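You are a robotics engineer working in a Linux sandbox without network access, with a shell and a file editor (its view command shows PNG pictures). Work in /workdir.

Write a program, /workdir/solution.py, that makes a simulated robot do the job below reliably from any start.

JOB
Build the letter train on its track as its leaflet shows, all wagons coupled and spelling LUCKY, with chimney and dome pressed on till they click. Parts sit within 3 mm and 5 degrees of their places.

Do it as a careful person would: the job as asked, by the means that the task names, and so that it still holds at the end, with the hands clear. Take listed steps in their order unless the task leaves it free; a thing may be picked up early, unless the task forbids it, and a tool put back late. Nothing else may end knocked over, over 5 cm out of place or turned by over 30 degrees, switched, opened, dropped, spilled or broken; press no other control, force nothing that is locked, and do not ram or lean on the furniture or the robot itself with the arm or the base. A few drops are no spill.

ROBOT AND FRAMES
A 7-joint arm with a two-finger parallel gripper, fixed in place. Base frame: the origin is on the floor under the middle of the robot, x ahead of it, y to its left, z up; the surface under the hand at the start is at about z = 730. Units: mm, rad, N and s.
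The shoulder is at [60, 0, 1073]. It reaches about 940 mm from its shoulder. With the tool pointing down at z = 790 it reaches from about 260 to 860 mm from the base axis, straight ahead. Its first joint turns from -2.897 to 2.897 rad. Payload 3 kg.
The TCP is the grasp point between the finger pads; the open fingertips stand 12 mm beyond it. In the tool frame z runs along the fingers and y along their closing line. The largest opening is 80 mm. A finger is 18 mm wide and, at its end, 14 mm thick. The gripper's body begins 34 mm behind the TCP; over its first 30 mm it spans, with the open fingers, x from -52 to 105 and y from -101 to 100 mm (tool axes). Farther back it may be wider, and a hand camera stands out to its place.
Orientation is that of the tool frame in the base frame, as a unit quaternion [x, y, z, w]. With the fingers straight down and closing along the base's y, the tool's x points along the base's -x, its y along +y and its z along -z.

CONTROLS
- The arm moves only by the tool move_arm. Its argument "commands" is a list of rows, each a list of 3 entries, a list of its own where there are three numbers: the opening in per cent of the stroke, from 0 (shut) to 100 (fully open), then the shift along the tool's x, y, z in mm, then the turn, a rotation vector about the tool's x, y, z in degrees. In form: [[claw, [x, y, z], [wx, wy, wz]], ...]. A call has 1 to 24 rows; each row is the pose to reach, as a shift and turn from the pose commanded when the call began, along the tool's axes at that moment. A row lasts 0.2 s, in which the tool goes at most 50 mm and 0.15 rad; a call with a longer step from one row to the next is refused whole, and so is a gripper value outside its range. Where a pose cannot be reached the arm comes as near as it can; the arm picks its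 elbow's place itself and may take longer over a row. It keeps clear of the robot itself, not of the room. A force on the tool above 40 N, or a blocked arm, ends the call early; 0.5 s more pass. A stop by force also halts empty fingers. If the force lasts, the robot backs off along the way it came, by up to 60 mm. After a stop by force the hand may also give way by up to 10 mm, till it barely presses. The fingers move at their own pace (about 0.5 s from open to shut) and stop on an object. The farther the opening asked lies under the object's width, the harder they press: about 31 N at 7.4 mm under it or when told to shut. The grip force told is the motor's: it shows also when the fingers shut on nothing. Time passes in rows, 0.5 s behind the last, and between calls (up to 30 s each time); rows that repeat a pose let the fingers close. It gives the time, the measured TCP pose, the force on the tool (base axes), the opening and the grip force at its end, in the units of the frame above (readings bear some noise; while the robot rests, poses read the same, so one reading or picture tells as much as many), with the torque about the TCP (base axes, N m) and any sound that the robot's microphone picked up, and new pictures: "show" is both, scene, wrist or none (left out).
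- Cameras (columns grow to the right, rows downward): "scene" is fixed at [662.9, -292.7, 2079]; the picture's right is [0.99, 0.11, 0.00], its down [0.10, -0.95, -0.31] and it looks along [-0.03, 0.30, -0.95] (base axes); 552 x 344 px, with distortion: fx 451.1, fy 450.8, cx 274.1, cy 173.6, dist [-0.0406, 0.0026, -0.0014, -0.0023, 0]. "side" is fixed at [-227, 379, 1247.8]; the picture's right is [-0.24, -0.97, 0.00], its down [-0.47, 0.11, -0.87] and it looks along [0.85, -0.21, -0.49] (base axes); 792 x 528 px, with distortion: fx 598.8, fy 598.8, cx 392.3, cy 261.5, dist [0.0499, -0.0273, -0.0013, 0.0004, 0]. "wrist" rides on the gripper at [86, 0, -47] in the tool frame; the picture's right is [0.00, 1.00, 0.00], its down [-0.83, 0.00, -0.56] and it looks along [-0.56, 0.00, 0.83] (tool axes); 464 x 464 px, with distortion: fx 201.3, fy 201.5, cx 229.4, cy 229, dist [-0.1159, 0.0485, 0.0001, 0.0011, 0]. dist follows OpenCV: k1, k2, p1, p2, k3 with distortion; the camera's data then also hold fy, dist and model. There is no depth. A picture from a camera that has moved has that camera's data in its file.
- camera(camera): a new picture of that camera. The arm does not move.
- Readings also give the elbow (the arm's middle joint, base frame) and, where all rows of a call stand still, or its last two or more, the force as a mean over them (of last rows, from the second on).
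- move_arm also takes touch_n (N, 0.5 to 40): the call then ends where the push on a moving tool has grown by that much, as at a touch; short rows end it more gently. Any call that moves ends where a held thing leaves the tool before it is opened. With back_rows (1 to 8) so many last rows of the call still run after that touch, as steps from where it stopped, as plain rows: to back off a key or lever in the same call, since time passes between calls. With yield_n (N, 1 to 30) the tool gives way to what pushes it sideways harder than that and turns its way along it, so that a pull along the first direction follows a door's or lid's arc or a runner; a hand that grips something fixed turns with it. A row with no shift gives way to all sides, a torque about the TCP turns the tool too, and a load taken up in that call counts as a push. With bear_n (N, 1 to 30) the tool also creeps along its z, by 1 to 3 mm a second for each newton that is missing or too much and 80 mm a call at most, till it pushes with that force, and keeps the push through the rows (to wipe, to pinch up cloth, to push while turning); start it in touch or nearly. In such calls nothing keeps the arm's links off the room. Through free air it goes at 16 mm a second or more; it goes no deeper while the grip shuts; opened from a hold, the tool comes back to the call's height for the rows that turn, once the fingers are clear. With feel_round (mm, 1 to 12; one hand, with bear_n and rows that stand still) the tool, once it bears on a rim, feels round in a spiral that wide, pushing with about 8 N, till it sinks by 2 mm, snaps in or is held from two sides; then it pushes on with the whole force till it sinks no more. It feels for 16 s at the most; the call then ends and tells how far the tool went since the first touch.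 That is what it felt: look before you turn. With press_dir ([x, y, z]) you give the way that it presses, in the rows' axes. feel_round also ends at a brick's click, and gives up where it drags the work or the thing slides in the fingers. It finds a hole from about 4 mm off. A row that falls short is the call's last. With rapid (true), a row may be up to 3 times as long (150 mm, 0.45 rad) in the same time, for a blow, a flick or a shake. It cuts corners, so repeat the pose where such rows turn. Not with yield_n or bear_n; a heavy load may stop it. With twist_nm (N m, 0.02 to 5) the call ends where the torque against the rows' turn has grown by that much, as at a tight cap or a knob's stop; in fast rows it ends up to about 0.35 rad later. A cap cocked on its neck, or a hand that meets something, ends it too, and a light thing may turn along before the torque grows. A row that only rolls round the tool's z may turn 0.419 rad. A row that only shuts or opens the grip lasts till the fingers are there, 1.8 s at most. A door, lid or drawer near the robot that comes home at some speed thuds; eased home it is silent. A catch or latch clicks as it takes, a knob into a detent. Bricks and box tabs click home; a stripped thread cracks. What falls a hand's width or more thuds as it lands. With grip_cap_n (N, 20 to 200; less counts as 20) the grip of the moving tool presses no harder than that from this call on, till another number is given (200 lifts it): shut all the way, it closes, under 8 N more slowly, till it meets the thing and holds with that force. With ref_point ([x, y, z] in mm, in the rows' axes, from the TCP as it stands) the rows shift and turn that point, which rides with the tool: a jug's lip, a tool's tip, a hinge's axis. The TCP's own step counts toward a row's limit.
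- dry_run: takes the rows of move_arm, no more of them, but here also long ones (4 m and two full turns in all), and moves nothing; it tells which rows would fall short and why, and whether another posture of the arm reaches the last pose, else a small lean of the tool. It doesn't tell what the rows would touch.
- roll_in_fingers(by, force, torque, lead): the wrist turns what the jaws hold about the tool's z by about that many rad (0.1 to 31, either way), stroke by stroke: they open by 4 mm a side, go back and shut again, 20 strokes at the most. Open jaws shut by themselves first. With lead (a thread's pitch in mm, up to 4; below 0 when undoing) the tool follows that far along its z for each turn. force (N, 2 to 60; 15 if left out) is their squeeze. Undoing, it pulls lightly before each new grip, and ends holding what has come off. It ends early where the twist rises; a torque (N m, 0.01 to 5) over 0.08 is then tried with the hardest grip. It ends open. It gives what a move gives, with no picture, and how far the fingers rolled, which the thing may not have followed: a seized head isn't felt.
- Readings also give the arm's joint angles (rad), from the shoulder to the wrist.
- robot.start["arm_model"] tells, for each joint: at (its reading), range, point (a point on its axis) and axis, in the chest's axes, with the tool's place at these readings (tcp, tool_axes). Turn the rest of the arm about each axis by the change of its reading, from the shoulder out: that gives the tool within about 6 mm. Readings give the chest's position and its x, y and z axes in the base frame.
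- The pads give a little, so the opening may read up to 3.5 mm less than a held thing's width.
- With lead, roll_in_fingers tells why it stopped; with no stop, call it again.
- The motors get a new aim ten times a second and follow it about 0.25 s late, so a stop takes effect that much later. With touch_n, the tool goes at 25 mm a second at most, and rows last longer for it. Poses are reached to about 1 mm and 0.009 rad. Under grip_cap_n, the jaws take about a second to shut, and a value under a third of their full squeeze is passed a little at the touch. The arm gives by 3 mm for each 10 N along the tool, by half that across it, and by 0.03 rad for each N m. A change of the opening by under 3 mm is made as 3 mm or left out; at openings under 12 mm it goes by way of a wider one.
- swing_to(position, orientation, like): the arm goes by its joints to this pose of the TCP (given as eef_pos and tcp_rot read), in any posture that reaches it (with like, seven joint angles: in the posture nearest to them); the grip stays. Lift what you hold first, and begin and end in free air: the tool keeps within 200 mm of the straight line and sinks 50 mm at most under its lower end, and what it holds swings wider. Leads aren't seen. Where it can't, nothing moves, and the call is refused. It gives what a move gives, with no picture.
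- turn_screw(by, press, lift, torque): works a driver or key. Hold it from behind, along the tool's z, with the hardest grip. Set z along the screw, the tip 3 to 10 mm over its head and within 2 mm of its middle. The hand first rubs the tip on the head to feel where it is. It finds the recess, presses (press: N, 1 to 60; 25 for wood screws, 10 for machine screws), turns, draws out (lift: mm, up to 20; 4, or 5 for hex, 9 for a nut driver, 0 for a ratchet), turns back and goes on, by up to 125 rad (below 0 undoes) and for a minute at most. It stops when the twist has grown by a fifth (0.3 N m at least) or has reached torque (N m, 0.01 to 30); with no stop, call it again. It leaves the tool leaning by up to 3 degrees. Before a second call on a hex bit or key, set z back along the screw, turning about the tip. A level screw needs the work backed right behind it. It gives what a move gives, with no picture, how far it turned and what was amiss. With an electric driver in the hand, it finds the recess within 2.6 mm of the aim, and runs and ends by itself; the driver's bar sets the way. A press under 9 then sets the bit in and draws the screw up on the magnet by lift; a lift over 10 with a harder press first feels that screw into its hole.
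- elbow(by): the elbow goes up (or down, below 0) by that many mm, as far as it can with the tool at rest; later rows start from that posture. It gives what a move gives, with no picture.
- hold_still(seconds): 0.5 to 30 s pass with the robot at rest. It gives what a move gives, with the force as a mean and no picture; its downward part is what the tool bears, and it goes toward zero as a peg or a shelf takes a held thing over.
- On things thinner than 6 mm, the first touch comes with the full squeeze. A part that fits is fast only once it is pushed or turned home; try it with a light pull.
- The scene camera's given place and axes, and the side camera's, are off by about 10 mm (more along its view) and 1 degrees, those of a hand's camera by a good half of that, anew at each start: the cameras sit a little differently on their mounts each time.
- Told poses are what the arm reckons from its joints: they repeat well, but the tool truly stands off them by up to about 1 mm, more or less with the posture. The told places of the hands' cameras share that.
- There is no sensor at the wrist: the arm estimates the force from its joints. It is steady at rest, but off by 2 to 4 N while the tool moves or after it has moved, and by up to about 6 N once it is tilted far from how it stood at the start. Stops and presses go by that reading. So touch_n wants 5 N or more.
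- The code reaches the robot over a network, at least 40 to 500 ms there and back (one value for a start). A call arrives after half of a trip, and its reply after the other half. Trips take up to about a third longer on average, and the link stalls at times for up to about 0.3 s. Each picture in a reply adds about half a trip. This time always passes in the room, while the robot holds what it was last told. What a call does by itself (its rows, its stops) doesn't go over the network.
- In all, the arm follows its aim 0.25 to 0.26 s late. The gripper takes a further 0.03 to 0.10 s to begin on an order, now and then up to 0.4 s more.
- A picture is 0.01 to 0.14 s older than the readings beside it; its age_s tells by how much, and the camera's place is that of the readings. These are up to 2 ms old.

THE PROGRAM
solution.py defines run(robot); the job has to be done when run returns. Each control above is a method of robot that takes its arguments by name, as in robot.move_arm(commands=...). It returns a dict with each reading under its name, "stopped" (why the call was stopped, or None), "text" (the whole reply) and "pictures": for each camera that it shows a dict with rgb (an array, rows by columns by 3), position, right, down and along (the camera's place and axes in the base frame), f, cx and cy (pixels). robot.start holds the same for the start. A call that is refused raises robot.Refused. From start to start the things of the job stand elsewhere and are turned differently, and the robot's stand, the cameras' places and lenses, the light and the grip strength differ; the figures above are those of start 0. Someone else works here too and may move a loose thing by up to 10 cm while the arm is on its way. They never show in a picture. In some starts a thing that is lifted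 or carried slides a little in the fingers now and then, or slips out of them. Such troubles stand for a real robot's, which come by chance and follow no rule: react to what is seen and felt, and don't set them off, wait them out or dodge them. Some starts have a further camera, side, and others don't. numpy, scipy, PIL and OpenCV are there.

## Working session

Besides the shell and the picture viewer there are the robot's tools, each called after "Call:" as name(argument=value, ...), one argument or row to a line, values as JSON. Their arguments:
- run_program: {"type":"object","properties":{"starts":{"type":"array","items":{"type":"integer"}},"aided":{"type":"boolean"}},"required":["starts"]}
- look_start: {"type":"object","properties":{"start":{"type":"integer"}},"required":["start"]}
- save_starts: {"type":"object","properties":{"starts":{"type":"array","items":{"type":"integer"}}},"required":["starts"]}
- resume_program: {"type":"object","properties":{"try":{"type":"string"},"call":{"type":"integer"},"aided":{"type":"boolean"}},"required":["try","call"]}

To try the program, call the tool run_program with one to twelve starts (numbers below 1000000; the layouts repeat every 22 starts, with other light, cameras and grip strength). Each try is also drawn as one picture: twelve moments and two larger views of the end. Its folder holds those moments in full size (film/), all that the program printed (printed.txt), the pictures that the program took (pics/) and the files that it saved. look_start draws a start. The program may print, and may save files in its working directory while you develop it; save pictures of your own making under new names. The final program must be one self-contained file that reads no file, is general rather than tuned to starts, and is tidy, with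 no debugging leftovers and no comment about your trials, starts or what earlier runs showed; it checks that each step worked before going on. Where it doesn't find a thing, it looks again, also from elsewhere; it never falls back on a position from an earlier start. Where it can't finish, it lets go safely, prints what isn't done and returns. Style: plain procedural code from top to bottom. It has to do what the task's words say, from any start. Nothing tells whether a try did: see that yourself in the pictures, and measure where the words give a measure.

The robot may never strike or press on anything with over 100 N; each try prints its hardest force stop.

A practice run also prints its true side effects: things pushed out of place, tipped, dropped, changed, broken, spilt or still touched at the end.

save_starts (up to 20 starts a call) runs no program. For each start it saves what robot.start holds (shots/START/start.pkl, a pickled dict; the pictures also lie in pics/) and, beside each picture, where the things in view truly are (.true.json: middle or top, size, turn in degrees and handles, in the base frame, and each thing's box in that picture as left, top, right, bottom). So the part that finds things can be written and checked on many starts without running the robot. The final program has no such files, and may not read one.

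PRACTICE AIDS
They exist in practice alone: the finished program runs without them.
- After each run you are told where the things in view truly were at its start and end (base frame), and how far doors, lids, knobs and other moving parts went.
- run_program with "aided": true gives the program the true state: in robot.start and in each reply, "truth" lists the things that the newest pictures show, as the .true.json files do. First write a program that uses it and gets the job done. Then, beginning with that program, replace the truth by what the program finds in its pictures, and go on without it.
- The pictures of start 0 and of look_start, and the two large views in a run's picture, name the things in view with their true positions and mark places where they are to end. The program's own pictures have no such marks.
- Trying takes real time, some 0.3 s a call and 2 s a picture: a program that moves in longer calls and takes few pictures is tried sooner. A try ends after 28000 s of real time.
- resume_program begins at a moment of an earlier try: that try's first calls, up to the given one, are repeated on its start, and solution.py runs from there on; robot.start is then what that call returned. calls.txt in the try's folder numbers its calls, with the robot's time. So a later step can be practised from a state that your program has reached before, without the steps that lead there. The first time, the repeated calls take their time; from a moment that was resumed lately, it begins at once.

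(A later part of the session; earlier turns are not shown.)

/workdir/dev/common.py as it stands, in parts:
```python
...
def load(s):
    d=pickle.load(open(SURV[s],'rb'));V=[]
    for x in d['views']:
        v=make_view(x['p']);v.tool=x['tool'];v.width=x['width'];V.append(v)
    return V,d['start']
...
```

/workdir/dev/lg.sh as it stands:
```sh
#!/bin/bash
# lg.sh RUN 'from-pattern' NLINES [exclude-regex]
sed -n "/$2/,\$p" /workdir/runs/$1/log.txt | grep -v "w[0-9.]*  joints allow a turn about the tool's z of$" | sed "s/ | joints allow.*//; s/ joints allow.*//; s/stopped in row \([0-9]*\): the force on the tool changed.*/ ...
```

View /workdir/runs/022_start33/film.png

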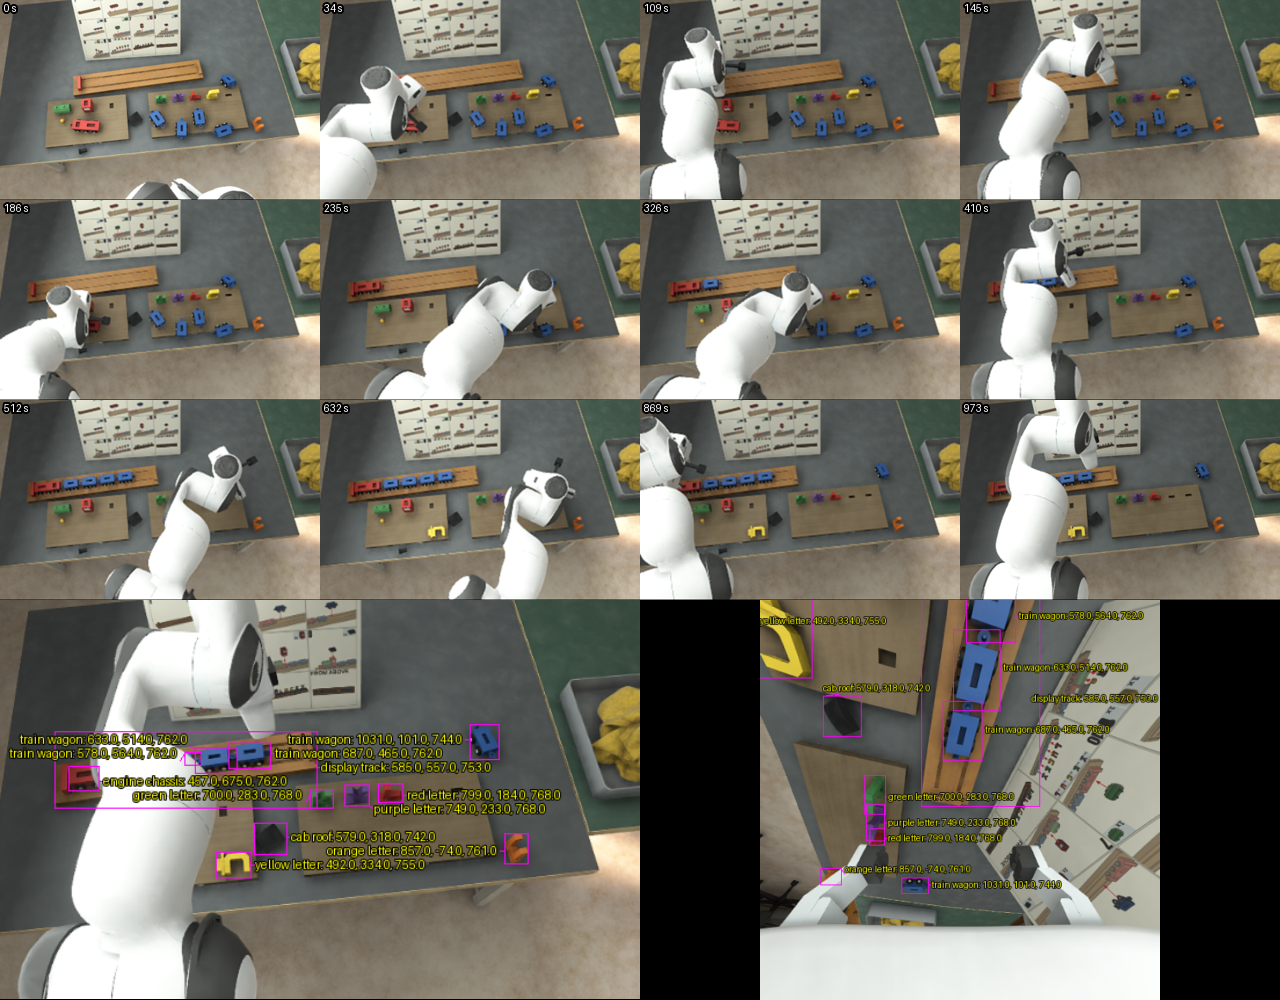

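```bash
cd /workdir && ls shots/11 shots/11/pics; python -c "
import json,glob
for f in glob.glob('shots/11/pics/*scene*.true.json'):
    d=json.load(open(f));print(json.dumps(d)[:1500])
"; grep REVIEW runs/022_start35/log.txt runs/022_start30/log.txt runs/022_start24/log.txt runs/022_start42/log.txt runs/022_start43/log.txt | sed 's/ True//g' | cut -c1-520
```

```text
shots/11:
pics
start.pkl

shots/11/pics:
000_scene.json
000_scene.png
000_scene.true.json
000_side.json
000_side.png
000_side.true.json
000_wrist.json
000_wrist.png
000_wrist.true.json
{"time_s": 0.0, "things": [{"name": "display track", "centre": [726.0, 428.0, 753.0], "size": [544.0, 90.0, 46.0], "yaw": -42.0, "tilt": 0, "foot_top_z": [730.0, 776.0], "box": [116, 106, 343, 187]}, {"name": "engine chassis", "centre": [432.0, 444.0, 761.0], "size": [115.0, 46.0, 28.0], "yaw": 125.0, "tilt": 0, "foot_top_z": [747.0, 775.0], "box": [120, 225, 173, 248]}, {"name": "engine boiler", "centre": [425.0, 562.0, 765.0], "size": [63.0, 34.0, 56.0], "yaw": -45.0, "tilt": 0, "foot_top_z": [737.0, 793.0], "box": [88, 199, 120, 219]}, {"name": "engine cab", "centre": [497.0, 490.0, 768.0], "size": [36.0, 38.0, 62.0], "yaw": -45.0, "tilt": 0, "foot_top_z": [737.0, 799.0], "box": [136, 188, 159, 213]}, {"name": "cab roof", "centre": [579.0, 318.0, 742.0], "size": [42.0, 48.0, 21.0], "yaw": 78.0, "tilt": 27, "foot_top_z": [723.0, 761.0], "box": [218, 204, 246, 231]}, {"name": "train wagon", "centre": [630.0, 243.0, 761.0], "size": [86.0, 46.0, 28.0], "yaw": 72.0, "tilt": 0, "foot_top_z": [747.0, 775.0], "box": [257, 199, 286, 230]}, {"name": "red letter", "centre": [799.0, 184.0, 768.0], "size": [46.0, 18.0, 63.0], "yaw": -45.0, "tilt": 0, "foot_top_z": [737.0, 800.0], "box": [321, 162, 342, 178]}, {"name": "train wagon",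 "centre": [657.0, 147.0, 761.0], "size": [86.0, 46.0, 28.0], "yaw": -143.0, "tilt": 0, "foot_top_z": [747.0, 775.0], "box": [302, 209, 325, 247]}, {"name": "orange letter", "centre": [857.0, -73.0, 761.0], "size": [46.0, 18.0, 63.0], "yaw": -130.0, "tilt": 
runs/022_start35/log.txt:REVIEW chassis [-2.4 -0.1  0.1] | wagon [-2.1  0.8 -0.3] | wagon [-1.5  0.7 -0.1] | wagon [-2.  -0.1 -0.4] | wagon [-2.6 -0.5 -0.2] | wagon [-2.6 -0.4 -0.3] | boiler [ 0.4 -0.5  0.4] | cab [-0.6 -0.4 -0. ] | roof [-0.2 -0.1  1. ] | chimney [-0.1 -0.   0.3] | dome [-0.1 -0.1  0.7] | L [-0.2  0.   0.8] | U [-0.4  0.1  0.4] | C [-0.3  0.1  0.8] | K [-0.4  0.3  0.5] | Y [-0.2  0.1  0.6]
runs/022_start30/log.txt:REVIEW chassis [-1.3 -0.6 -0.1] | wagon [-2.2 -0.8 -0.2] | wagon [-1.1 -0.6 -0.3] | wagon [-0.2 -0.6 -0.3] | wagon [ 0.6 -0.5 -0.3] | wagon [ 0.  -0.6 -0.4] | boiler [-0.1 -0.1  0.1] | cab [-0.5 -0.  -0.1] | roof [0.  0.3 1.2] | chimney False [-0.6  0.8  1.7] | dome False [367.9  74.6 -81.7] | L False [-178.4  181.2  -30.5] | U False [-476.   320.9  -36.3] | C False [-399.2  183.9  -29. ] | K False [-314.9  100.6  -35.4] | Y False [-407.7  175.6  -27.4]
runs/022_start30/log.txt:REVIEW chassis [1.4 0.7 0.6] | wagon [ 0.6 -0.5  0.6] | wagon [-0.3 -0.3  0.1] | wagon [ 0.4 -0.4 -0.1] | wagon [ 1.5 -0.4  0.3] | wagon [ 2.5 -0.6  0. ] | boiler [2.2 0.9 0.8] | cab [ 0.5 -0.2 -1.4] | roof [-0.8 -0.3  1.2] | chimney [-0.9 -1.1 -0.1] | dome [-1.  -1.4  0.2] | L [-2.3  0.1 -0.5] | U [0.2 0.  0.4] | C [ 0.3 -0.1  0.9] | K [0.4 0.  0.5] | Y [-0.5  0.1  1. ]
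runs/022_start24/log.txt:REVIEW chassis [-0.3 -0.6 -0.1] | wagon [-0.3 -0.1 -0.4] | wagon [-0.5 -0.8 -0.4] | wagon [-0.5 -0.7 -0.6] | wagon [-0.3 -0.1 -0.6] | wagon [ 0.7 -0.  -0.7] | boiler [0.3 1.4 0.2] | cab [-0.3  0.4 -0.5] | roof [-0.1 -0.   1.1] | chimney [-0.   1.1  0.6] | dome [0.2 0.9 0.7] | L [-0.2  0.3  0.6] | U [0.3 0.2 0.5] | C [-0.  -0.1  0.6] | K [-0.1  0.3  0.6] | Y [0.3 0.3 0.7]
runs/022_start42/log.txt:REVIEW chassis [ 1.7  0.8 -0. ] | wagon [ 0.9 -0.2 -0.3] | wagon [ 0.6  0.1 -0.1] | wagon [ 1.3  0.6 -0.3] | wagon [ 1.1  0.7 -0.1] | wagon [0.4 1.1 0.1] | boiler [0.1 0.4 0.3] | cab [-0.5  0.6 -0.5] | roof [ 0.2 -0.3  1.5] | chimney [-0.   0.1  0.8] | dome [-0.1  0.1  1.1] | L [0.1 0.2 0.8] | U [ 0.1 -0.1  0.5] | C [ 0.2 -0.1  0.9] | K [0.3 0.3 0.7] | Y [0.3 0.1 0.8]
runs/022_start43/log.txt:REVIEW chassis [-0.3  0.9 -0.2] | wagon [-0.5  0.3 -0.2] | wagon [ 0.3  1.  -0.1] | wagon [ 0.3  0.1 -0.1] | wagon [0.1 0.4 0.1] | wagon [0.2 0.3 0. ] | boiler [ 0.1 -0.4  0.2] | cab [-0.5  0.1  0. ] | roof [-0.   0.3  1.2] | chimney [-0.2  0.1  0.6] | dome [-0.3 -0.1  0.8] | L [-0.1  0.1  0.8] | U [0.2 0.1 0.7] | C [-0.2  0.1  0.7] | K [0.  0.3 0.5] | Y [0.  0.1 0.6]
```

```bash
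cd /workdir && tail -32 runs/022_start33/log.txt | cut -c1-150; grep -A28 '^== done' runs/022_start35/log.txt | tail -32 | cut -c1-150; dev/lg.sh 022_start40 '^review' 40
```

```text
    refit wagon pic158x3 m638 p0.97 s0.96 e0.91 [-0.18  0.15  0.12] [ 0.   0.  -0.1]
   -> True [1032.8  100.9  743.7] up [-0.   -0.01  1.  ] [-0.18  0.15  0.11] [ 0.   0.  -0.1]
  plan wagon None 1.6s
  plan wagon None 1.7s
  blockers []
== FAILED
review #443
  find_track #443
   -> True
  track moved [-0.05 -0.11 -0.06] [ 0. -0.  0.] at [-183.46   -7.59   -0.4 ] [-0.  -0.   0.1]
  refit chassis pic170x8 m646 p0.85 s0.83 e0.79 [ 0.21 -0.34  0.04] [-1.3 -0.1 -0.1]
  refit wagon pic170x8 m448 p0.87 s0.72 e0.83 [-0.03  0.03  0.28] [-0.2 -0.  -0. ]
  refit wagon pic170x8 m457 p0.86 s0.75 e0.84 [-0.18  0.07  0.26] [-0.   0.1 -0. ]
  refit wagon pic170x8 m490 p0.87 s0.78 e0.88 [-0.21  0.13  0.05] [0.1 0.1 0. ]
  refit wagon pic170x8 m524 p0.86 s0.82 e0.89 [-0.07  0.02  0.06] [-0.1 -0.  -0. ]
 -> True
REVIEW chassis True [-0.4 -0.1 -0.1] | wagon True [-0.3  0.4  0.1] | wagon True [0.7 0.4 0. ] | wagon True [ 1.1  0.7 -0.3] | wagon True [ 0.3  1.  -0
move_track #467
  shift [190.78   0.     0.  ]
  push_track #467
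   -> False
  shift [190.78   0.     0.  ]
  push_track #467
   -> False
  shift [190.78   0.     0.  ]
  push_track #467
   -> False
  shift [190.78   0.     0.  ]
  push_track #467
   -> False
 -> False
END t973 real 1245 cpu 186 rss 364
    refit Y pic210x3 m180 p0.85 s0.33 e0.71 [-0.66 -0.17  0.23] [-0.  -0.   0.2]
   -> True [796.2 308.9 797.5] up [-0. -0.  1.] [-0.66 -0.17  0.23] [-0.  -0.   0.2]
  refit wagon pic210x3 m257 p0.76 s0.46 e0.71 [ 0.45  0.12 -0.13] [-0.5 -0.  -0. ]
== done [-0.07 -0.03  0.54] [  -0.     0.7 -179.9]
move_track #724
  shift [140.22   0.    -0.  ]
  push_track #724
    settle 1 [-0.15 -0.08  0.34] 0.51
    #728 t1486 move_arm z749.7 F[0.1 0.5 1.6] w56.0  
    #729 t1489 move_arm z749.9 F[-5.3  5.4  1.1] w56.0  
    #730 t1494 move_arm z749.7 F[-5.1  5.7  0.2] w56.0  
    #731 t1499 move_arm z749.2 F[-5.2  4.6  0.3] w56.0  
    find_track #733
     -> True
    track moved [0.97 0.21 0.28] [-0.  -0.   0.2] at [ 5.51 12.09  0.44] [ 0.1 -0.   2.3]
   -> True
 -> True
review #742
  find_track #742
   -> True
  track moved [ 0.24 -0.03 -0.02] [-0.1  0.  -0. ] at [ 5.76 12.07  0.42] [ 0.  -0.   2.2]
  refit chassis pic226x8 m141 p0.57 s0.21 e0.53 [-1.55  0.46 -0.28] [-1.5  0.1 -0.1]
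  refit wagon pic226x8 m224 p0.76 s0.40 e0.65 [-0.25  0.56 -0.52] [ 0.8  0.2 -0.1]
  refit wagon pic226x8 m270 p0.77 s0.46 e0.68 [-0.05  0.38 -0.26] [ 0.3 -0.2 -0.1]
  refit wagon pic226x8 m250 p0.78 s0.39 e0.71 [-0.91  0.14 -0.5 ] [-0.4  0.  -0. ]
  refit wagon pic226x8 m241 p0.78 s0.39 e0.72 [-1.67 -0.3  -0.49] [-0.3  0.1  0.3]
  examine wagon #769
    refit wagon pic229x3 m236 p0.70 s0.48 e0.67 [0.05 0.19 0.14] [ 0.2 -0.1 -0.1]
   -> True [842.5 265.6 762. ] up [ 0. -0.  1.] [0.05 0.19 0.14] [ 0.2 -0.1 -0.1]
  examine wagon #776
    refit wagon pic232x3 m237 p0.68 s0.49 e0.67 [ 0.12 -0.01  0.03] [ 0.  0. -0.]
   -> True [842.6 265.5 762. ] up [ 0. -0.  1.] [0.13 0.   0.02] [ 0.  0. -0.]
review #652
  find_track #652
   -> True
  track moved [-0.18  0.03  0.  ] [-0.1  0.   0. ] at [  3.73 -10.07  -0.21] [ 0.   0.  -0.4]
  refit chassis pic198x8 m5 p0.22 s0.17 e0.32 [ 0.36 -0.25 -0.47] [-2.2 -0.7 -0.4]
  examine chassis #677
    refit chassis pic201x3 m34 p0.32 s0.25 e0.34 [0.32 0.06 0.37] [ 0.1 -0.9  0. ]
    LOSE chassis
   -> False
 -> False
REVIEW chassis False  | wagon False [-2.1  0.2  0.1] | wagon False [-1.5 -0.5 -0.2] | wagon False [-1.1 -0.1 -0.1] | wagon False [-0.2  0.  
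END t1406 real 1773 cpu 196 rss 361
```

```bash
cd /workdir && python dev/pv.py runs/022_start40 191 192 193 199 200 201 -o -t chassis
```

```text
(no output)
```

View /tmp/v.png

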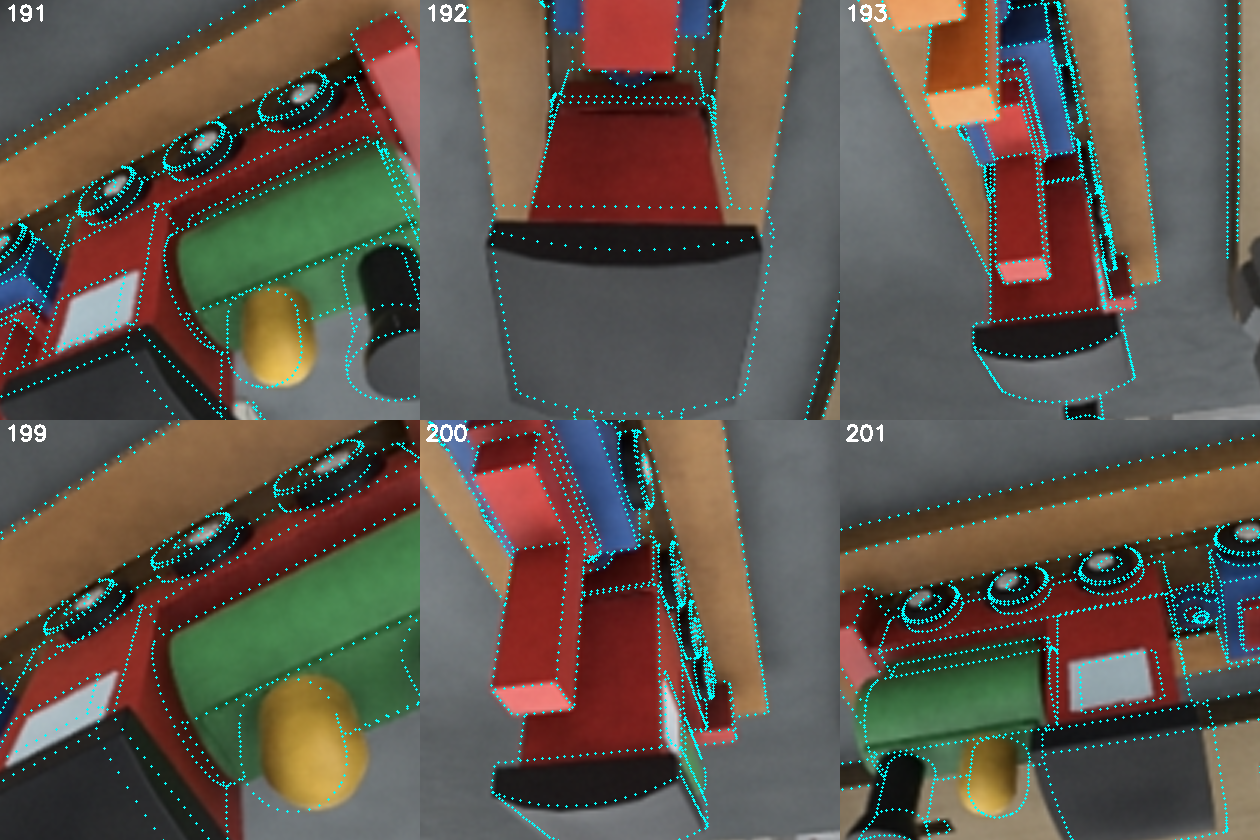

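```bash
cd /workdir && dev/lg.sh 022_start42 '== Y' 60 'travel True' | awk '/== done/{print;exit}1'; dev/lg.sh 022_start43 '== K' 60 'travel True\|refit' | awk '/== done/{print;exit}1'; dev/lg.sh 022_start43 '== boiler' 70 'travel True' | awk '/== done/{print;exit}1'
```

```text
== Y #588 t1194 real 1580
  examine Y #588
    refit Y pic174x3 m301 p0.93 s0.99 e0.73 [0.04 0.46 0.11] [-0.2  0.1  0.3]
   -> True [650.7 223.1 750.7] up [-0.01  0.82  0.58] [0.04 0.46 0.11] [-0.2  0.1  0.3]
  plan Y cost 16.2 y[-1.  0.  0.] z[ 0. -1. -0.] at[ 0.   7.  15.3] w11.6 o55 tw0 lean 35 q[0.42 0.74 0.   1.9  1.97 0.21 0.85] places 155 5
  pick #595
    refit Y pic175x1 m385 p1.00 s1.11 e0.79 [-0.2  -0.27 -0.71] [-0.1 -0.1 -0.1]
    settle 2 [-0.08  0.21 -0.11] 0.07
    #600 t1226 move_arm z752.3 F[-0.9  0.2  0.3] w54.9  
   -> True width 11.2 for 11.6
    refit Y pic176x1 m168 p1.00 s0.51 e0.72 [-0.87  0.61 -0.39] [0.2 0.3 0.6]
    refit Y pic176x1 m170 p1.00 s0.51 e0.73 [-0.88  0.53 -0.56] [0.1 0.3 0.6]
  in hand True [ 0.37 -0.87  0.57] [-0.6  0.2  0.3]
  place letter board [143. -36.  26.] up[-0.  1. -0.] lean 2 q[-0.1   0.72  0.    1.89  0.07  0.5  -0.95]
  lower #603
      refit Y pic177x1 m29 p0.76 s0.49 e0.16 [-0.1  -0.22  0.19] [0.3 0.2 0.3]
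      refit Y pic177x1 m174 p0.97 s0.55 e0.71 [ 0.43 -0.31 -0.55] [ 5.  -0.5  0.6]
    in hand True [-0.5   1.12 -2.25] [ 0.   4.8 -0.7]
    refit letter board pic177x1 m2557 p0.94 s0.32 e0.89 [0.29 0.15 0.2 ] [-0.1  0.   0.1]
    settle 4 [-0.19 -0.   -0.07] 0.45
    #611 t1245 move_arm z766.1 F[-0.3 -1.   1.9] w11.2 TOUCH
   -> True [ 0.49  2.67 -0.15] [0.2 0.3 0.1]
  let_go #611
  examine Y #613
    refit Y pic180x3 m361 p1.00 s1.08 e0.74 [-0.37 -1.59  0.85] [-0.1  0.3  0.2]
   -> True [684.  -64.4 755.6] up [-0.01 -1.   -0.04] [-0.37 -1.64  0.85] [  -0.4   -0.2 -179.7]
  plan Y cost 9.2 y[1. 0. 0.] z[ 0.   -0.5  -0.87] at[ 0.  14.6 18.6] w11.6 o25 tw0 lean 62 q[-0.32  0.75  0.04  1.96  1.8   0.91  0.47] pla
  pick #621
    refit Y pic181x1 m325 p0.99 s0.99 e0.73 [0.16 0.22 0.37] [-0.7 -0.1 -0.3]
    settle 1 [ 0.22  0.03 -0.12] 0.15
    #625 t1281 move_arm z770.1 F[ 0.8 -1.1  1.7] w24.6  
   -> True width 11.2 for 11.6
    refit Y pic182x1 m131 p1.00 s0.53 e0.56 [ 0.68  0.49 -0.08] [ 1.3 -0.1  0.2]
    refit Y pic182x1 m145 p1.00 s0.52 e0.65 [0.66 1.87 0.24] [ 0.4 -0.1 -0.1]
  in hand True [-1.34 -0.66  1.16] [ 0.  -0.4 -0.1]
  place wagon [ 0. -0. 28.] up[-0. -0.  1.] lean 30 q[ 0.21  0.82  0.07  1.71  0.91  0.25 -1.38]
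  lower #628
      refit Y pic183x1 m139 p0.93 s0.47 e0.70 [-0.66 -0.13  0.54] [-0.3  0.1  0. ]
      refit Y pic183x1 m146 p0.94 s0.47 e0.74 [-0.67 -0.72  0.45] [ 0.2  0.1 -0. ]
    in hand True [0.26 0.64 0.39] [-0.1  0.3  0. ]
    refit wagon pic183x1 m425 p0.90 s0.82 e0.71 [-0.05 -0.06  0.29] [-0.2  0.   0.1]
    settle 3 [ 0.14  0.12 -0.37] 0.32
    #635 t1298 move_arm z804.9 F[-0.9  0.9 -0.2] w11.2 TOUCH
      refit Y pic184x1 m138 p0.93 s0.48 e0.69 [-0.54 -0.11  0.59] [-0.3  0.1 -0. ]
      refit Y pic184x1 m147 p0.94 s0.48 e0.73 [-0.55 -0.78  0.48] [ 0.4  0.1 -0.2]
    in hand True [ 0.03 -0.13  0.05] [-0. -0. -0.]
    refit wagon pic184x1 m406 p0.88 s0.82 e0.69 [-0.05 -0.16  0.02] [-0.  -0.  -0.1]
    settle 1 [0.21 0.16 0.16] 0.27
    #639 t1304 move_arm z795.0 F[-2.7  0.2  2.4] w11.2  
   -> True [-0.02  0.93  0.67] [ 0.  -0.1  0.3]
  let_go #639
  examine Y #641
    refit Y pic187x3 m188 p0.99 s0.36 e0.69 [-0.13 -1.54 -0.35] [-0.2 -0.1 -0.2]
   -> True [771.8 183.7 798.2] up [0. 0. 1.] [-0.13 -1.54 -0.35] [-0.2 -0.1 -0.2]
  refit wagon pic187x3 m283 p0.74 s0.48 e0.74 [-0.15  0.62 -0.46] [ 0.2 -0.  -0.3]
== done [0.3  0.1  0.78] [  -0.4   -0.1 -179.6]
== K #570 t1155 real 1476
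  examine K #570
   -> True [655.5 291.7 749.4] up [0.02 0.84 0.55] [0.06 0.16 0.25] [-0.1  0.7  0.7]
  plan K cost 14.9 y[-1.  0.  0.] z[ 0.   -0.87 -0.5 ] at[ 0.4 10.7 52.9] w38.2 o47 tw0 lean 3 q[ 0.46  0.81  0.    1.68  0.05  0.61 -3.35] 
  pick #576
    settle 1 [-0.29 -0.22  0.22] 0.34
    #582 t1190 move_arm z775.6 F[ 0.5 -0.3  1.9] w46.9  
   -> True width 38.1 for 38.2
  in hand True [0.26 0.06 0.18] [ 0.4 -0.6  0.5]
  place letter board [140.  51.  17.] up[0. 0. 1.] lean 60 q[-0.08  0.84  0.06  1.68  1.83  0.69  0.7 ]
  lower #585
    in hand True [-0.18 -0.24 -0.22] [-0.4  0.2  0.4]
    settle 3 [ 0.12 -0.09  0.08] 0.37
    #593 t1216 move_arm z800.8 F[-0.2  0.4  6.1] w38.1  
   -> True [-0.43 -0.11  0.87] [0.  0.2 0.1]
  let_go #593
  examine K #595
   -> True [792.4  50.3 768.2] up [0. 0. 1.] [ 0.56  0.66 -0.51] [ 0.1 -0.2 -0.4]
  plan K cost 1.7 y[0. 1. 0.] z[ 0.  0. -1.] at[ 0.   0.  24.3] w13.7 o23 tw0 lean 0 q[ 0.07  0.98 -0.    1.33 -0.    0.82 -2.28] places 1 0
  pick #602
    settle 2 [-0.29  0.22 -0.25] 0.24
    #607 t1243 move_arm z772.7 F[0.4 0.4 1.1] w22.4  
   -> True width 14.0 for 13.7
  in hand True [0.07 0.39 0.06] [-0.3 -0.2  0. ]
  place wagon [ 0. -0. 28.] up[-0.  0.  1.] lean 0 q[0.52 0.87 0.   1.47 0.   0.8  1.37]
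  lower #610
    in hand True [-0.06 -0.73 -0.07] [ 0.3  0.2 -0.6]
    settle 2 [-0.1   0.02  0.05] 0.42
    #616 t1260 move_arm z800.9 F[-1.3  0.   3.8] w14.0  
   -> True [0.22 0.21 0.86] [-0.2 -0.2  0.3]
  let_go #616
  examine K #618
   -> True [680.9 357.1 797.4] up [-0. -0.  1.] [-0.37  0.16 -0.22] [0.2 0.3 0.7]
== done [-0.13  0.26  0.62] [-0.2  0.1  0.4]
== boiler #244 t509 real 790
  examine boiler #244
    refit boiler pic81x3 m296 p0.95 s0.72 e0.56 [ 0.1   0.03 -0.01] [-0.2 -0.2 -0.1]
   -> True [326.5 526.5 764.6] up [-0.   -0.01  1.  ] [ 0.1   0.03 -0.01] [-0.2 -0.2 -0.1]
  plan boiler cost 1.8 y[ 0. -1.  0.] z[ 0.  0. -1.] at[ 0.  0. 23.] w34.1 o43 tw0 lean 0 q[ 1.1   0.63  0.    2.03  0.01  0.48 -1.23] place
  pick #250
    refit boiler pic82x1 m309 p0.99 s0.75 e0.56 [-0.3  -0.16 -0.46] [ 0.4 -0.1 -0. ]
    settle 2 [ 0.27 -0.31 -0.44] 0.39
    #255 t539 move_arm z769.6 F[ 0.1 -0.6  2.8] w43.0  
   -> True width 32.5 for 34.1
    refit boiler pic83x1 m171 p0.92 s0.54 e0.42 [-0.39  0.18  0.56] [-0.1  0.3 -0. ]
    refit boiler pic83x1 m173 p0.91 s0.53 e0.43 [-0.14  0.12  0.87] [-0.2  0.4  0. ]
  in hand False [0. 0. 0.] [0. 0. 0.]
  set_down_anywhere #258
    #260 t549 move_arm z779.4 F[ 0.  -2.5  2.6] w32.5  
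    let_go #260
  examine boiler #262
    refit boiler pic86x3 m330 p0.97 s0.82 e0.56 [0.47 0.28 1.  ] [-0.2 -0.  -0.1]
   -> True [302.9 501.4 774.8] up [ 0. -0.  1.] [0.48 0.27 1.  ] [-0.2 -0.  -0.1]
  plan boiler cost 1.7 y[1. 0. 0.] z[ 0.  0. -1.] at[-1.3  0.  23. ] w62.6 o72 tw0 lean 0 q[ 1.12  0.54 -0.    2.17 -0.    0.44 -2.77] place
  pick #270
    refit boiler pic87x1 m366 p1.00 s0.94 e0.54 [-0.14 -0.21 -0.12] [-0.4  0.2 -0. ]
    settle 1 [-0.15 -0.04  0.27] 0.42
    #274 t580 move_arm z779.5 F[2.6 0.7 2.2] w71.8  
   -> True width 62.6 for 62.6
    refit boiler pic88x1 m342 p0.96 s0.88 e0.57 [0.29 0.41 0.08] [ 1.5 -0.4  0.1]
    refit boiler pic88x1 m344 p0.96 s0.88 e0.57 [ 0.27  0.26 -0.03] [ 1.6 -0.4  0.2]
  in hand True [ 0.19 -0.14  0.06] [ 0.4 -1.5  0.1]
  place chassis [-20.  -0.  28.] up[-0. -0.  1.] lean 0 q[ 1.    0.91 -0.    1.39 -0.    0.84 -2.87]
  lower #277
      refit boiler pic89x1 m278 p0.93 s0.72 e0.54 [ 0.03 -0.27  0.2 ] [-0.5  0.1 -0.2]
      refit boiler pic89x1 m267 p0.93 s0.71 e0.52 [ 0.09 -0.04  0.27] [ 0.7 -0.1 -0.3]
    in hand True [-0.12  0.07  0.14] [-0.5  2.  -0.3]
    refit chassis pic89x1 m684 p0.90 s0.99 e0.77 [-0.39 -0.09  0.02] [ 0.1 -0.1  0. ]
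    settle 2 [ 0.01  0.18 -0.07] 0.28
    #282 t592 move_arm z798.9 F[-0.7  0.8  2.8] w62.6  
   -> True [ 0.18 -0.28  0.93] [ 0.1  0.  -0.2]
  let_go #282
  examine boiler #284
    refit boiler pic92x3 m170 p0.97 s0.21 e0.60 [ 0.09  0.17 -0.72] [-0.5  0.1  0.1]
   -> True [455.9 612.4 793.6] up [ 0.   -0.01  1.  ] [ 0.09  0.17 -0.72] [-0.5  0.1  0.1]
  refit chassis pic92x3 m326 p0.77 s0.49 e0.65 [ 0.15  0.16 -0.1 ] [ 0.2 -0.1 -0.1]
== done [ 0.19 -0.21  0.36] [-0.6  0.2 -0. ]
```

```bash
cd /workdir && dev/lg.sh 022_start35 '== L' 90 'travel True' | awk '/== done/{print;exit}1'; dev/lg.sh 022_start40 '== dome' 70 'travel True\|refit\|move_arm\|settle' | awk '/== done/{print;exit}1'
```

```text
== L #513 t1052 real 1303
  examine L #513
    refit L pic151x3 m210 p1.00 s0.69 e0.67 [-0.07 -0.28  0.59] [-0.1  0.2  0.2]
   -> True [799.4 114.1 768.7] up [0. 0. 1.] [-0.07 -0.28  0.59] [-0.1  0.2  0.2]
  plan L cost 2.9 y[ 0. -1.  0.] z[ 0.  0. -1.] at[-12.    0.   30.3] w13.7 o23 tw0 lean 0 q[ 0.17  0.99 -0.    1.3  -0.    0.85 -2.19] plac
  pick #519
    refit L pic152x1 m201 p1.00 s0.58 e0.73 [-0.08  0.12  0.44] [ 0.1  0.2 -0. ]
    settle 2 [ 0.34 -0.09  0.54] 0.22
    #525 t1083 move_arm z777.9 F[-0.6  0.7  1.1] w23.1  
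   -> True width 13.6 for 13.7
    refit L pic153x1 m-6 p0.41 s0.41 e0.20 [-0.49 -0.15  0.55] [-0.8  0.2  0.8]
    refit L pic153x1 m-4 p0.37 s0.45 e0.21 [-2.2  -0.11  0.14] [-1.1  0.6  1.7]
  in hand True [-12.64   0.28 -11.31] [-0.1 17.   0.1]
  place None
  set_down_anywhere #528
    #530 t1094 move_arm z809.0 F[-1.  -0.3  1.5] w13.3 TOUCH
    let_go #530
  examine L #532
    refit L pic156x3 m-230 p-0.93 s0.92 e0.06 [ 0.55 -0.4   0.27] [-0.7 -1.1  2. ]
    LOSE L
   -> False
  look_for #539
    search L m279 p1.00 s0.94 e0.70 (array([702., 162., 767.]), array([ 0.99, -0.  , -0.13]))
   -> True
  examine L #545
    refit L pic162x3 m262 p1.00 s0.97 e0.67 [ 0.13 -0.04  0.33] [-0.   0.  -0.2]
   -> True [701.4 162.3 767.5] up [ 0.99  0.   -0.13] [ 0.13 -0.04  0.33] [-0.   0.  -0.2]
  plan L cost 13.0 y[ 0. -1.  0.] z[-0.97  0.    0.26] at[4.  0.  1.6] w18.0 o27 tw0 lean 7 q[ 0.2   0.83  0.    1.62  0.16  0.78 -2.26] pla
  pick #551
    refit L pic163x1 m199 p1.00 s0.62 e0.70 [0.16 0.01 0.16] [-0.3  0.4  0.1]
    settle 1 [-0.09  0.27 -0.13] 0.45
    #556 t1151 move_arm z774.4 F[ 0.2  0.8 -0.1] w26.6  
   -> True width 18.0 for 18.0
    refit L pic164x1 m153 p1.00 s0.52 e0.64 [0.48 0.31 0.04] [ 0.2 -0.5 -0.8]
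    refit L pic164x1 m157 p1.00 s0.51 e0.66 [ 0.6   0.32 -0.55] [ 0.4  0.1 -0.8]
  in hand True [0.19 0.26 0.43] [-0.7 -0.5  0.4]
  place letter board [-131.  -79.   40.] up[ 1.  -0.  -0.1] lean 7 q[ 0.19  0.59  0.01  2.07  0.2   0.56 -2.34]
  lower #559
      refit L pic165x1 m161 p1.00 s0.52 e0.67 [0.54 0.17 0.05] [ 0.2 -0.4 -0.7]
      refit L pic165x1 m168 p1.00 s0.52 e0.70 [ 0.69  0.17 -0.63] [ 0.2  0.3 -0.7]
    in hand True [ 0.03 -0.14  0.06] [ 0.1  0.1 -0.1]
    refit letter board pic165x1 m1956 p0.83 s0.34 e0.73 [-0.06  0.28  0.2 ] [ 0.   0.  -0.1]
    settle 1 [ 0.19  0.02 -0.1 ] 0.59
    #563 t1159 move_arm z773.8 F[-0.3  0.3  0.3] w18.0  
   -> True [0.12 0.11 0.06] [-0.2 -0.1 -0.3]
  let_go #563
  examine L #565
    refit L pic168x3 m259 p1.00 s0.88 e0.73 [-0.56 -0.   -0.68] [-0.6  0.2  0.5]
   -> True [601.1 130.4 767.2] up [ 0.99  0.   -0.13] [-0.56 -0.   -0.68] [-0.6  0.2  0.5]
  plan L cost 7.6 y[ 0. -1.  0.] z[-0.5   0.   -0.87] at[ 2.5  0.  25.6] w13.7 o23 tw0 lean 67 q[ 0.54  0.69 -0.03  2.13 -1.68  1.1  -0.34] 
  pick #572
    refit L pic169x1 m234 p1.00 s0.77 e0.76 [ 0.18 -0.02 -0.04] [ 0.1 -0.7 -0.2]
    settle 1 [-0.32  0.3   0.39] 0.09
    #577 t1187 move_arm z768.7 F[-0.2  2.2  0.5] w22.7  
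   -> True width 13.6 for 13.7
    refit L pic170x1 m135 p1.00 s0.57 e0.57 [-0.19 -0.3   0.11] [ 0.   0.5 -0.1]
    refit L pic170x1 m137 p1.00 s0.57 e0.59 [ 1.53 -0.25 -0.01] [ 0.  -0.3 -0. ]
  in hand True [ 0.   -0.32  0.1 ] [-0.1  0.5 -0.1]
  place wagon [ 0.  0. 28.] up[-0.  0.  1.] lean 29 q[ 0.66  0.99  0.02  1.27  0.59  1.05 -2.06]
  lower #580
      refit L pic171x1 m71 p0.97 s0.16 e0.59 [ 0.13 -0.13 -0.39] [ 0.2 -0.3  0.2]
      refit L pic171x1 m71 p0.96 s0.16 e0.59 [ 1.1  -0.21 -0.48] [ 0.  -0.8  0.7]
    in hand True [-0.18  0.11 -0.43] [ 0.  -0.8  0.4]
    refit wagon pic171x1 m298 p0.89 s0.53 e0.79 [-0.54 -0.13  0.58] [0.2 0.  0. ]
    settle 5 [ 0.41  0.07 -0.74] 0.2
    #588 t1206 move_arm z802.8 F[ 1.7 -0.7  2.3] w13.6  
   -> True [0.3  0.22 1.15] [ 0.3 -0.4  0.1]
  let_go #588
  examine L #590
    refit L pic174x3 m136 p1.00 s0.13 e0.74 [-0.58  0.67 -0.76] [-0.3  0.2 -0.3]
   -> True [580.2 514.2 797.7] up [0.   0.01 1.  ] [-0.58  0.67 -0.76] [-0.3  0.2 -0.3]
  refit wagon pic174x3 m218 p0.75 s0.40 e0.68 [-0.15  0.75 -0.15] [-0.4 -0.   0.5]
== done [-0.12 -0.05  0.54] [ 0.5 -0.2 -0.7]
== dome #384 t793 real 1096
  examine dome #384
   -> True [507.9 502.2 738.2] up [0.79 0.61 0.01] [ 0.64 -0.12 -0.33] [ -0.2  -2.  -49.5]
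  plan dome None 0.9s
  plan dome None 0.7s
  blockers []
  examine dome #391
   -> True [508.  502.5 738. ] up [0.75 0.66 0.02] [-0.14 -0.31  0.29] [-0.5  0.  -3.7]
  plan dome cost 21.2 y[0. 1. 0.] z[0.97 0.   0.26] at[-8.3  0.  -1.9] w17.1 o26 tw0 lean 15 q[ 0.84  0.8  -0.    1.91 -0.01  0.15  0.02] pl
  pick #397
   -> True width 15.6 for 17.1
  in hand True [ 0.14 -0.02  0.28] [0.  0.3 0.1]
  place engine board [138. -82.  31.] up[-0.9 -0.  -0.5] lean 14 q[0.68 0.48 0.   2.27 0.02 0.64 0.03]
  lower #404
    in hand True [-0.12 -0.32 -0.21] [ 0.1 -0.2 -0.1]
   -> True [-1.21  0.44 -0.74] [-0.2  0.3  0. ]
  let_go #412
  examine dome #414
   -> True [428.9 297.8 755.4] up [-0.47  0.88  0.01] [ 8.95 -0.63 -3.78] [-16.2 -27.4  60.6]
  plan dome cost 11.6 y[0. 1. 0.] z[ 0.87  0.   -0.5 ] at[-8.8  0.  12.4] w17.1 o26 tw0 lean 29 q[0.67 0.6  0.   2.04 0.02 1.01 0.02] places
  pick #422
   -> True width 15.6 for 17.1
  in hand True [ 0.11 -0.19  0.01] [ 0.  -0.6  0. ]
  place engine board [-141.  -72.   21.] up[-0.4 -0.   0.9] lean 33 q[ 1.24  0.77 -0.    1.73 -0.04  1.23 -3.18]
  lower #432
    in hand True [-0.07  0.27  0.02] [-0.1  0.7  0. ]
   -> True [-0.52 -0.38  0.98] [-0.3 -0.4  0.1]
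  let_go #438
  examine dome #440
   -> True [236.8 504.4 756.7] up [-0. -0.  1.] [-1.24 -0.65 -4.5 ] [-30.  -13.3 130.2]
  plan dome cost 3.1 y[0. 1. 0.] z[ 0.  0. -1.] at[ 1.   0.  14.6] w17.1 o26 tw0 lean 0 q[ 1.23  0.55  0.    2.24  0.01  0.36 -2.62] places 
  pick #447
   -> True width 15.6 for 17.1
  in hand True [-0.01 -0.23 -0.07] [-0.  -0.2  0. ]
  place boiler [11. -0. 41.] up[0. 0. 1.] lean 0 q[ 0.9   0.89 -0.    1.34 -0.    0.92 -1.45]
  lower #456
    in hand True [-0.12 -0.17 -0.1 ] [ 0.1  0.4 -0. ]
   -> True [-0.34 -0.   -1.08] [ 0.  -0.1  0.1]
  let_go #464
  examine dome #466
   -> True [518.3 579.6 825. ] up [-0.   -0.02  1.  ] [ 0.11 -0.13 -0.48] [-1.1  0.1 -2.7]
  press_home #474
  examine dome #487
   -> True [518.5 579.8 823.6] up [-0.01 -0.01  1.  ] [-0.06 -0.21 -1.4 ] [0.1 0.4 1.3]
== done [0.27 0.12 0.69] [ -0.8  -1.6 179.8]
```

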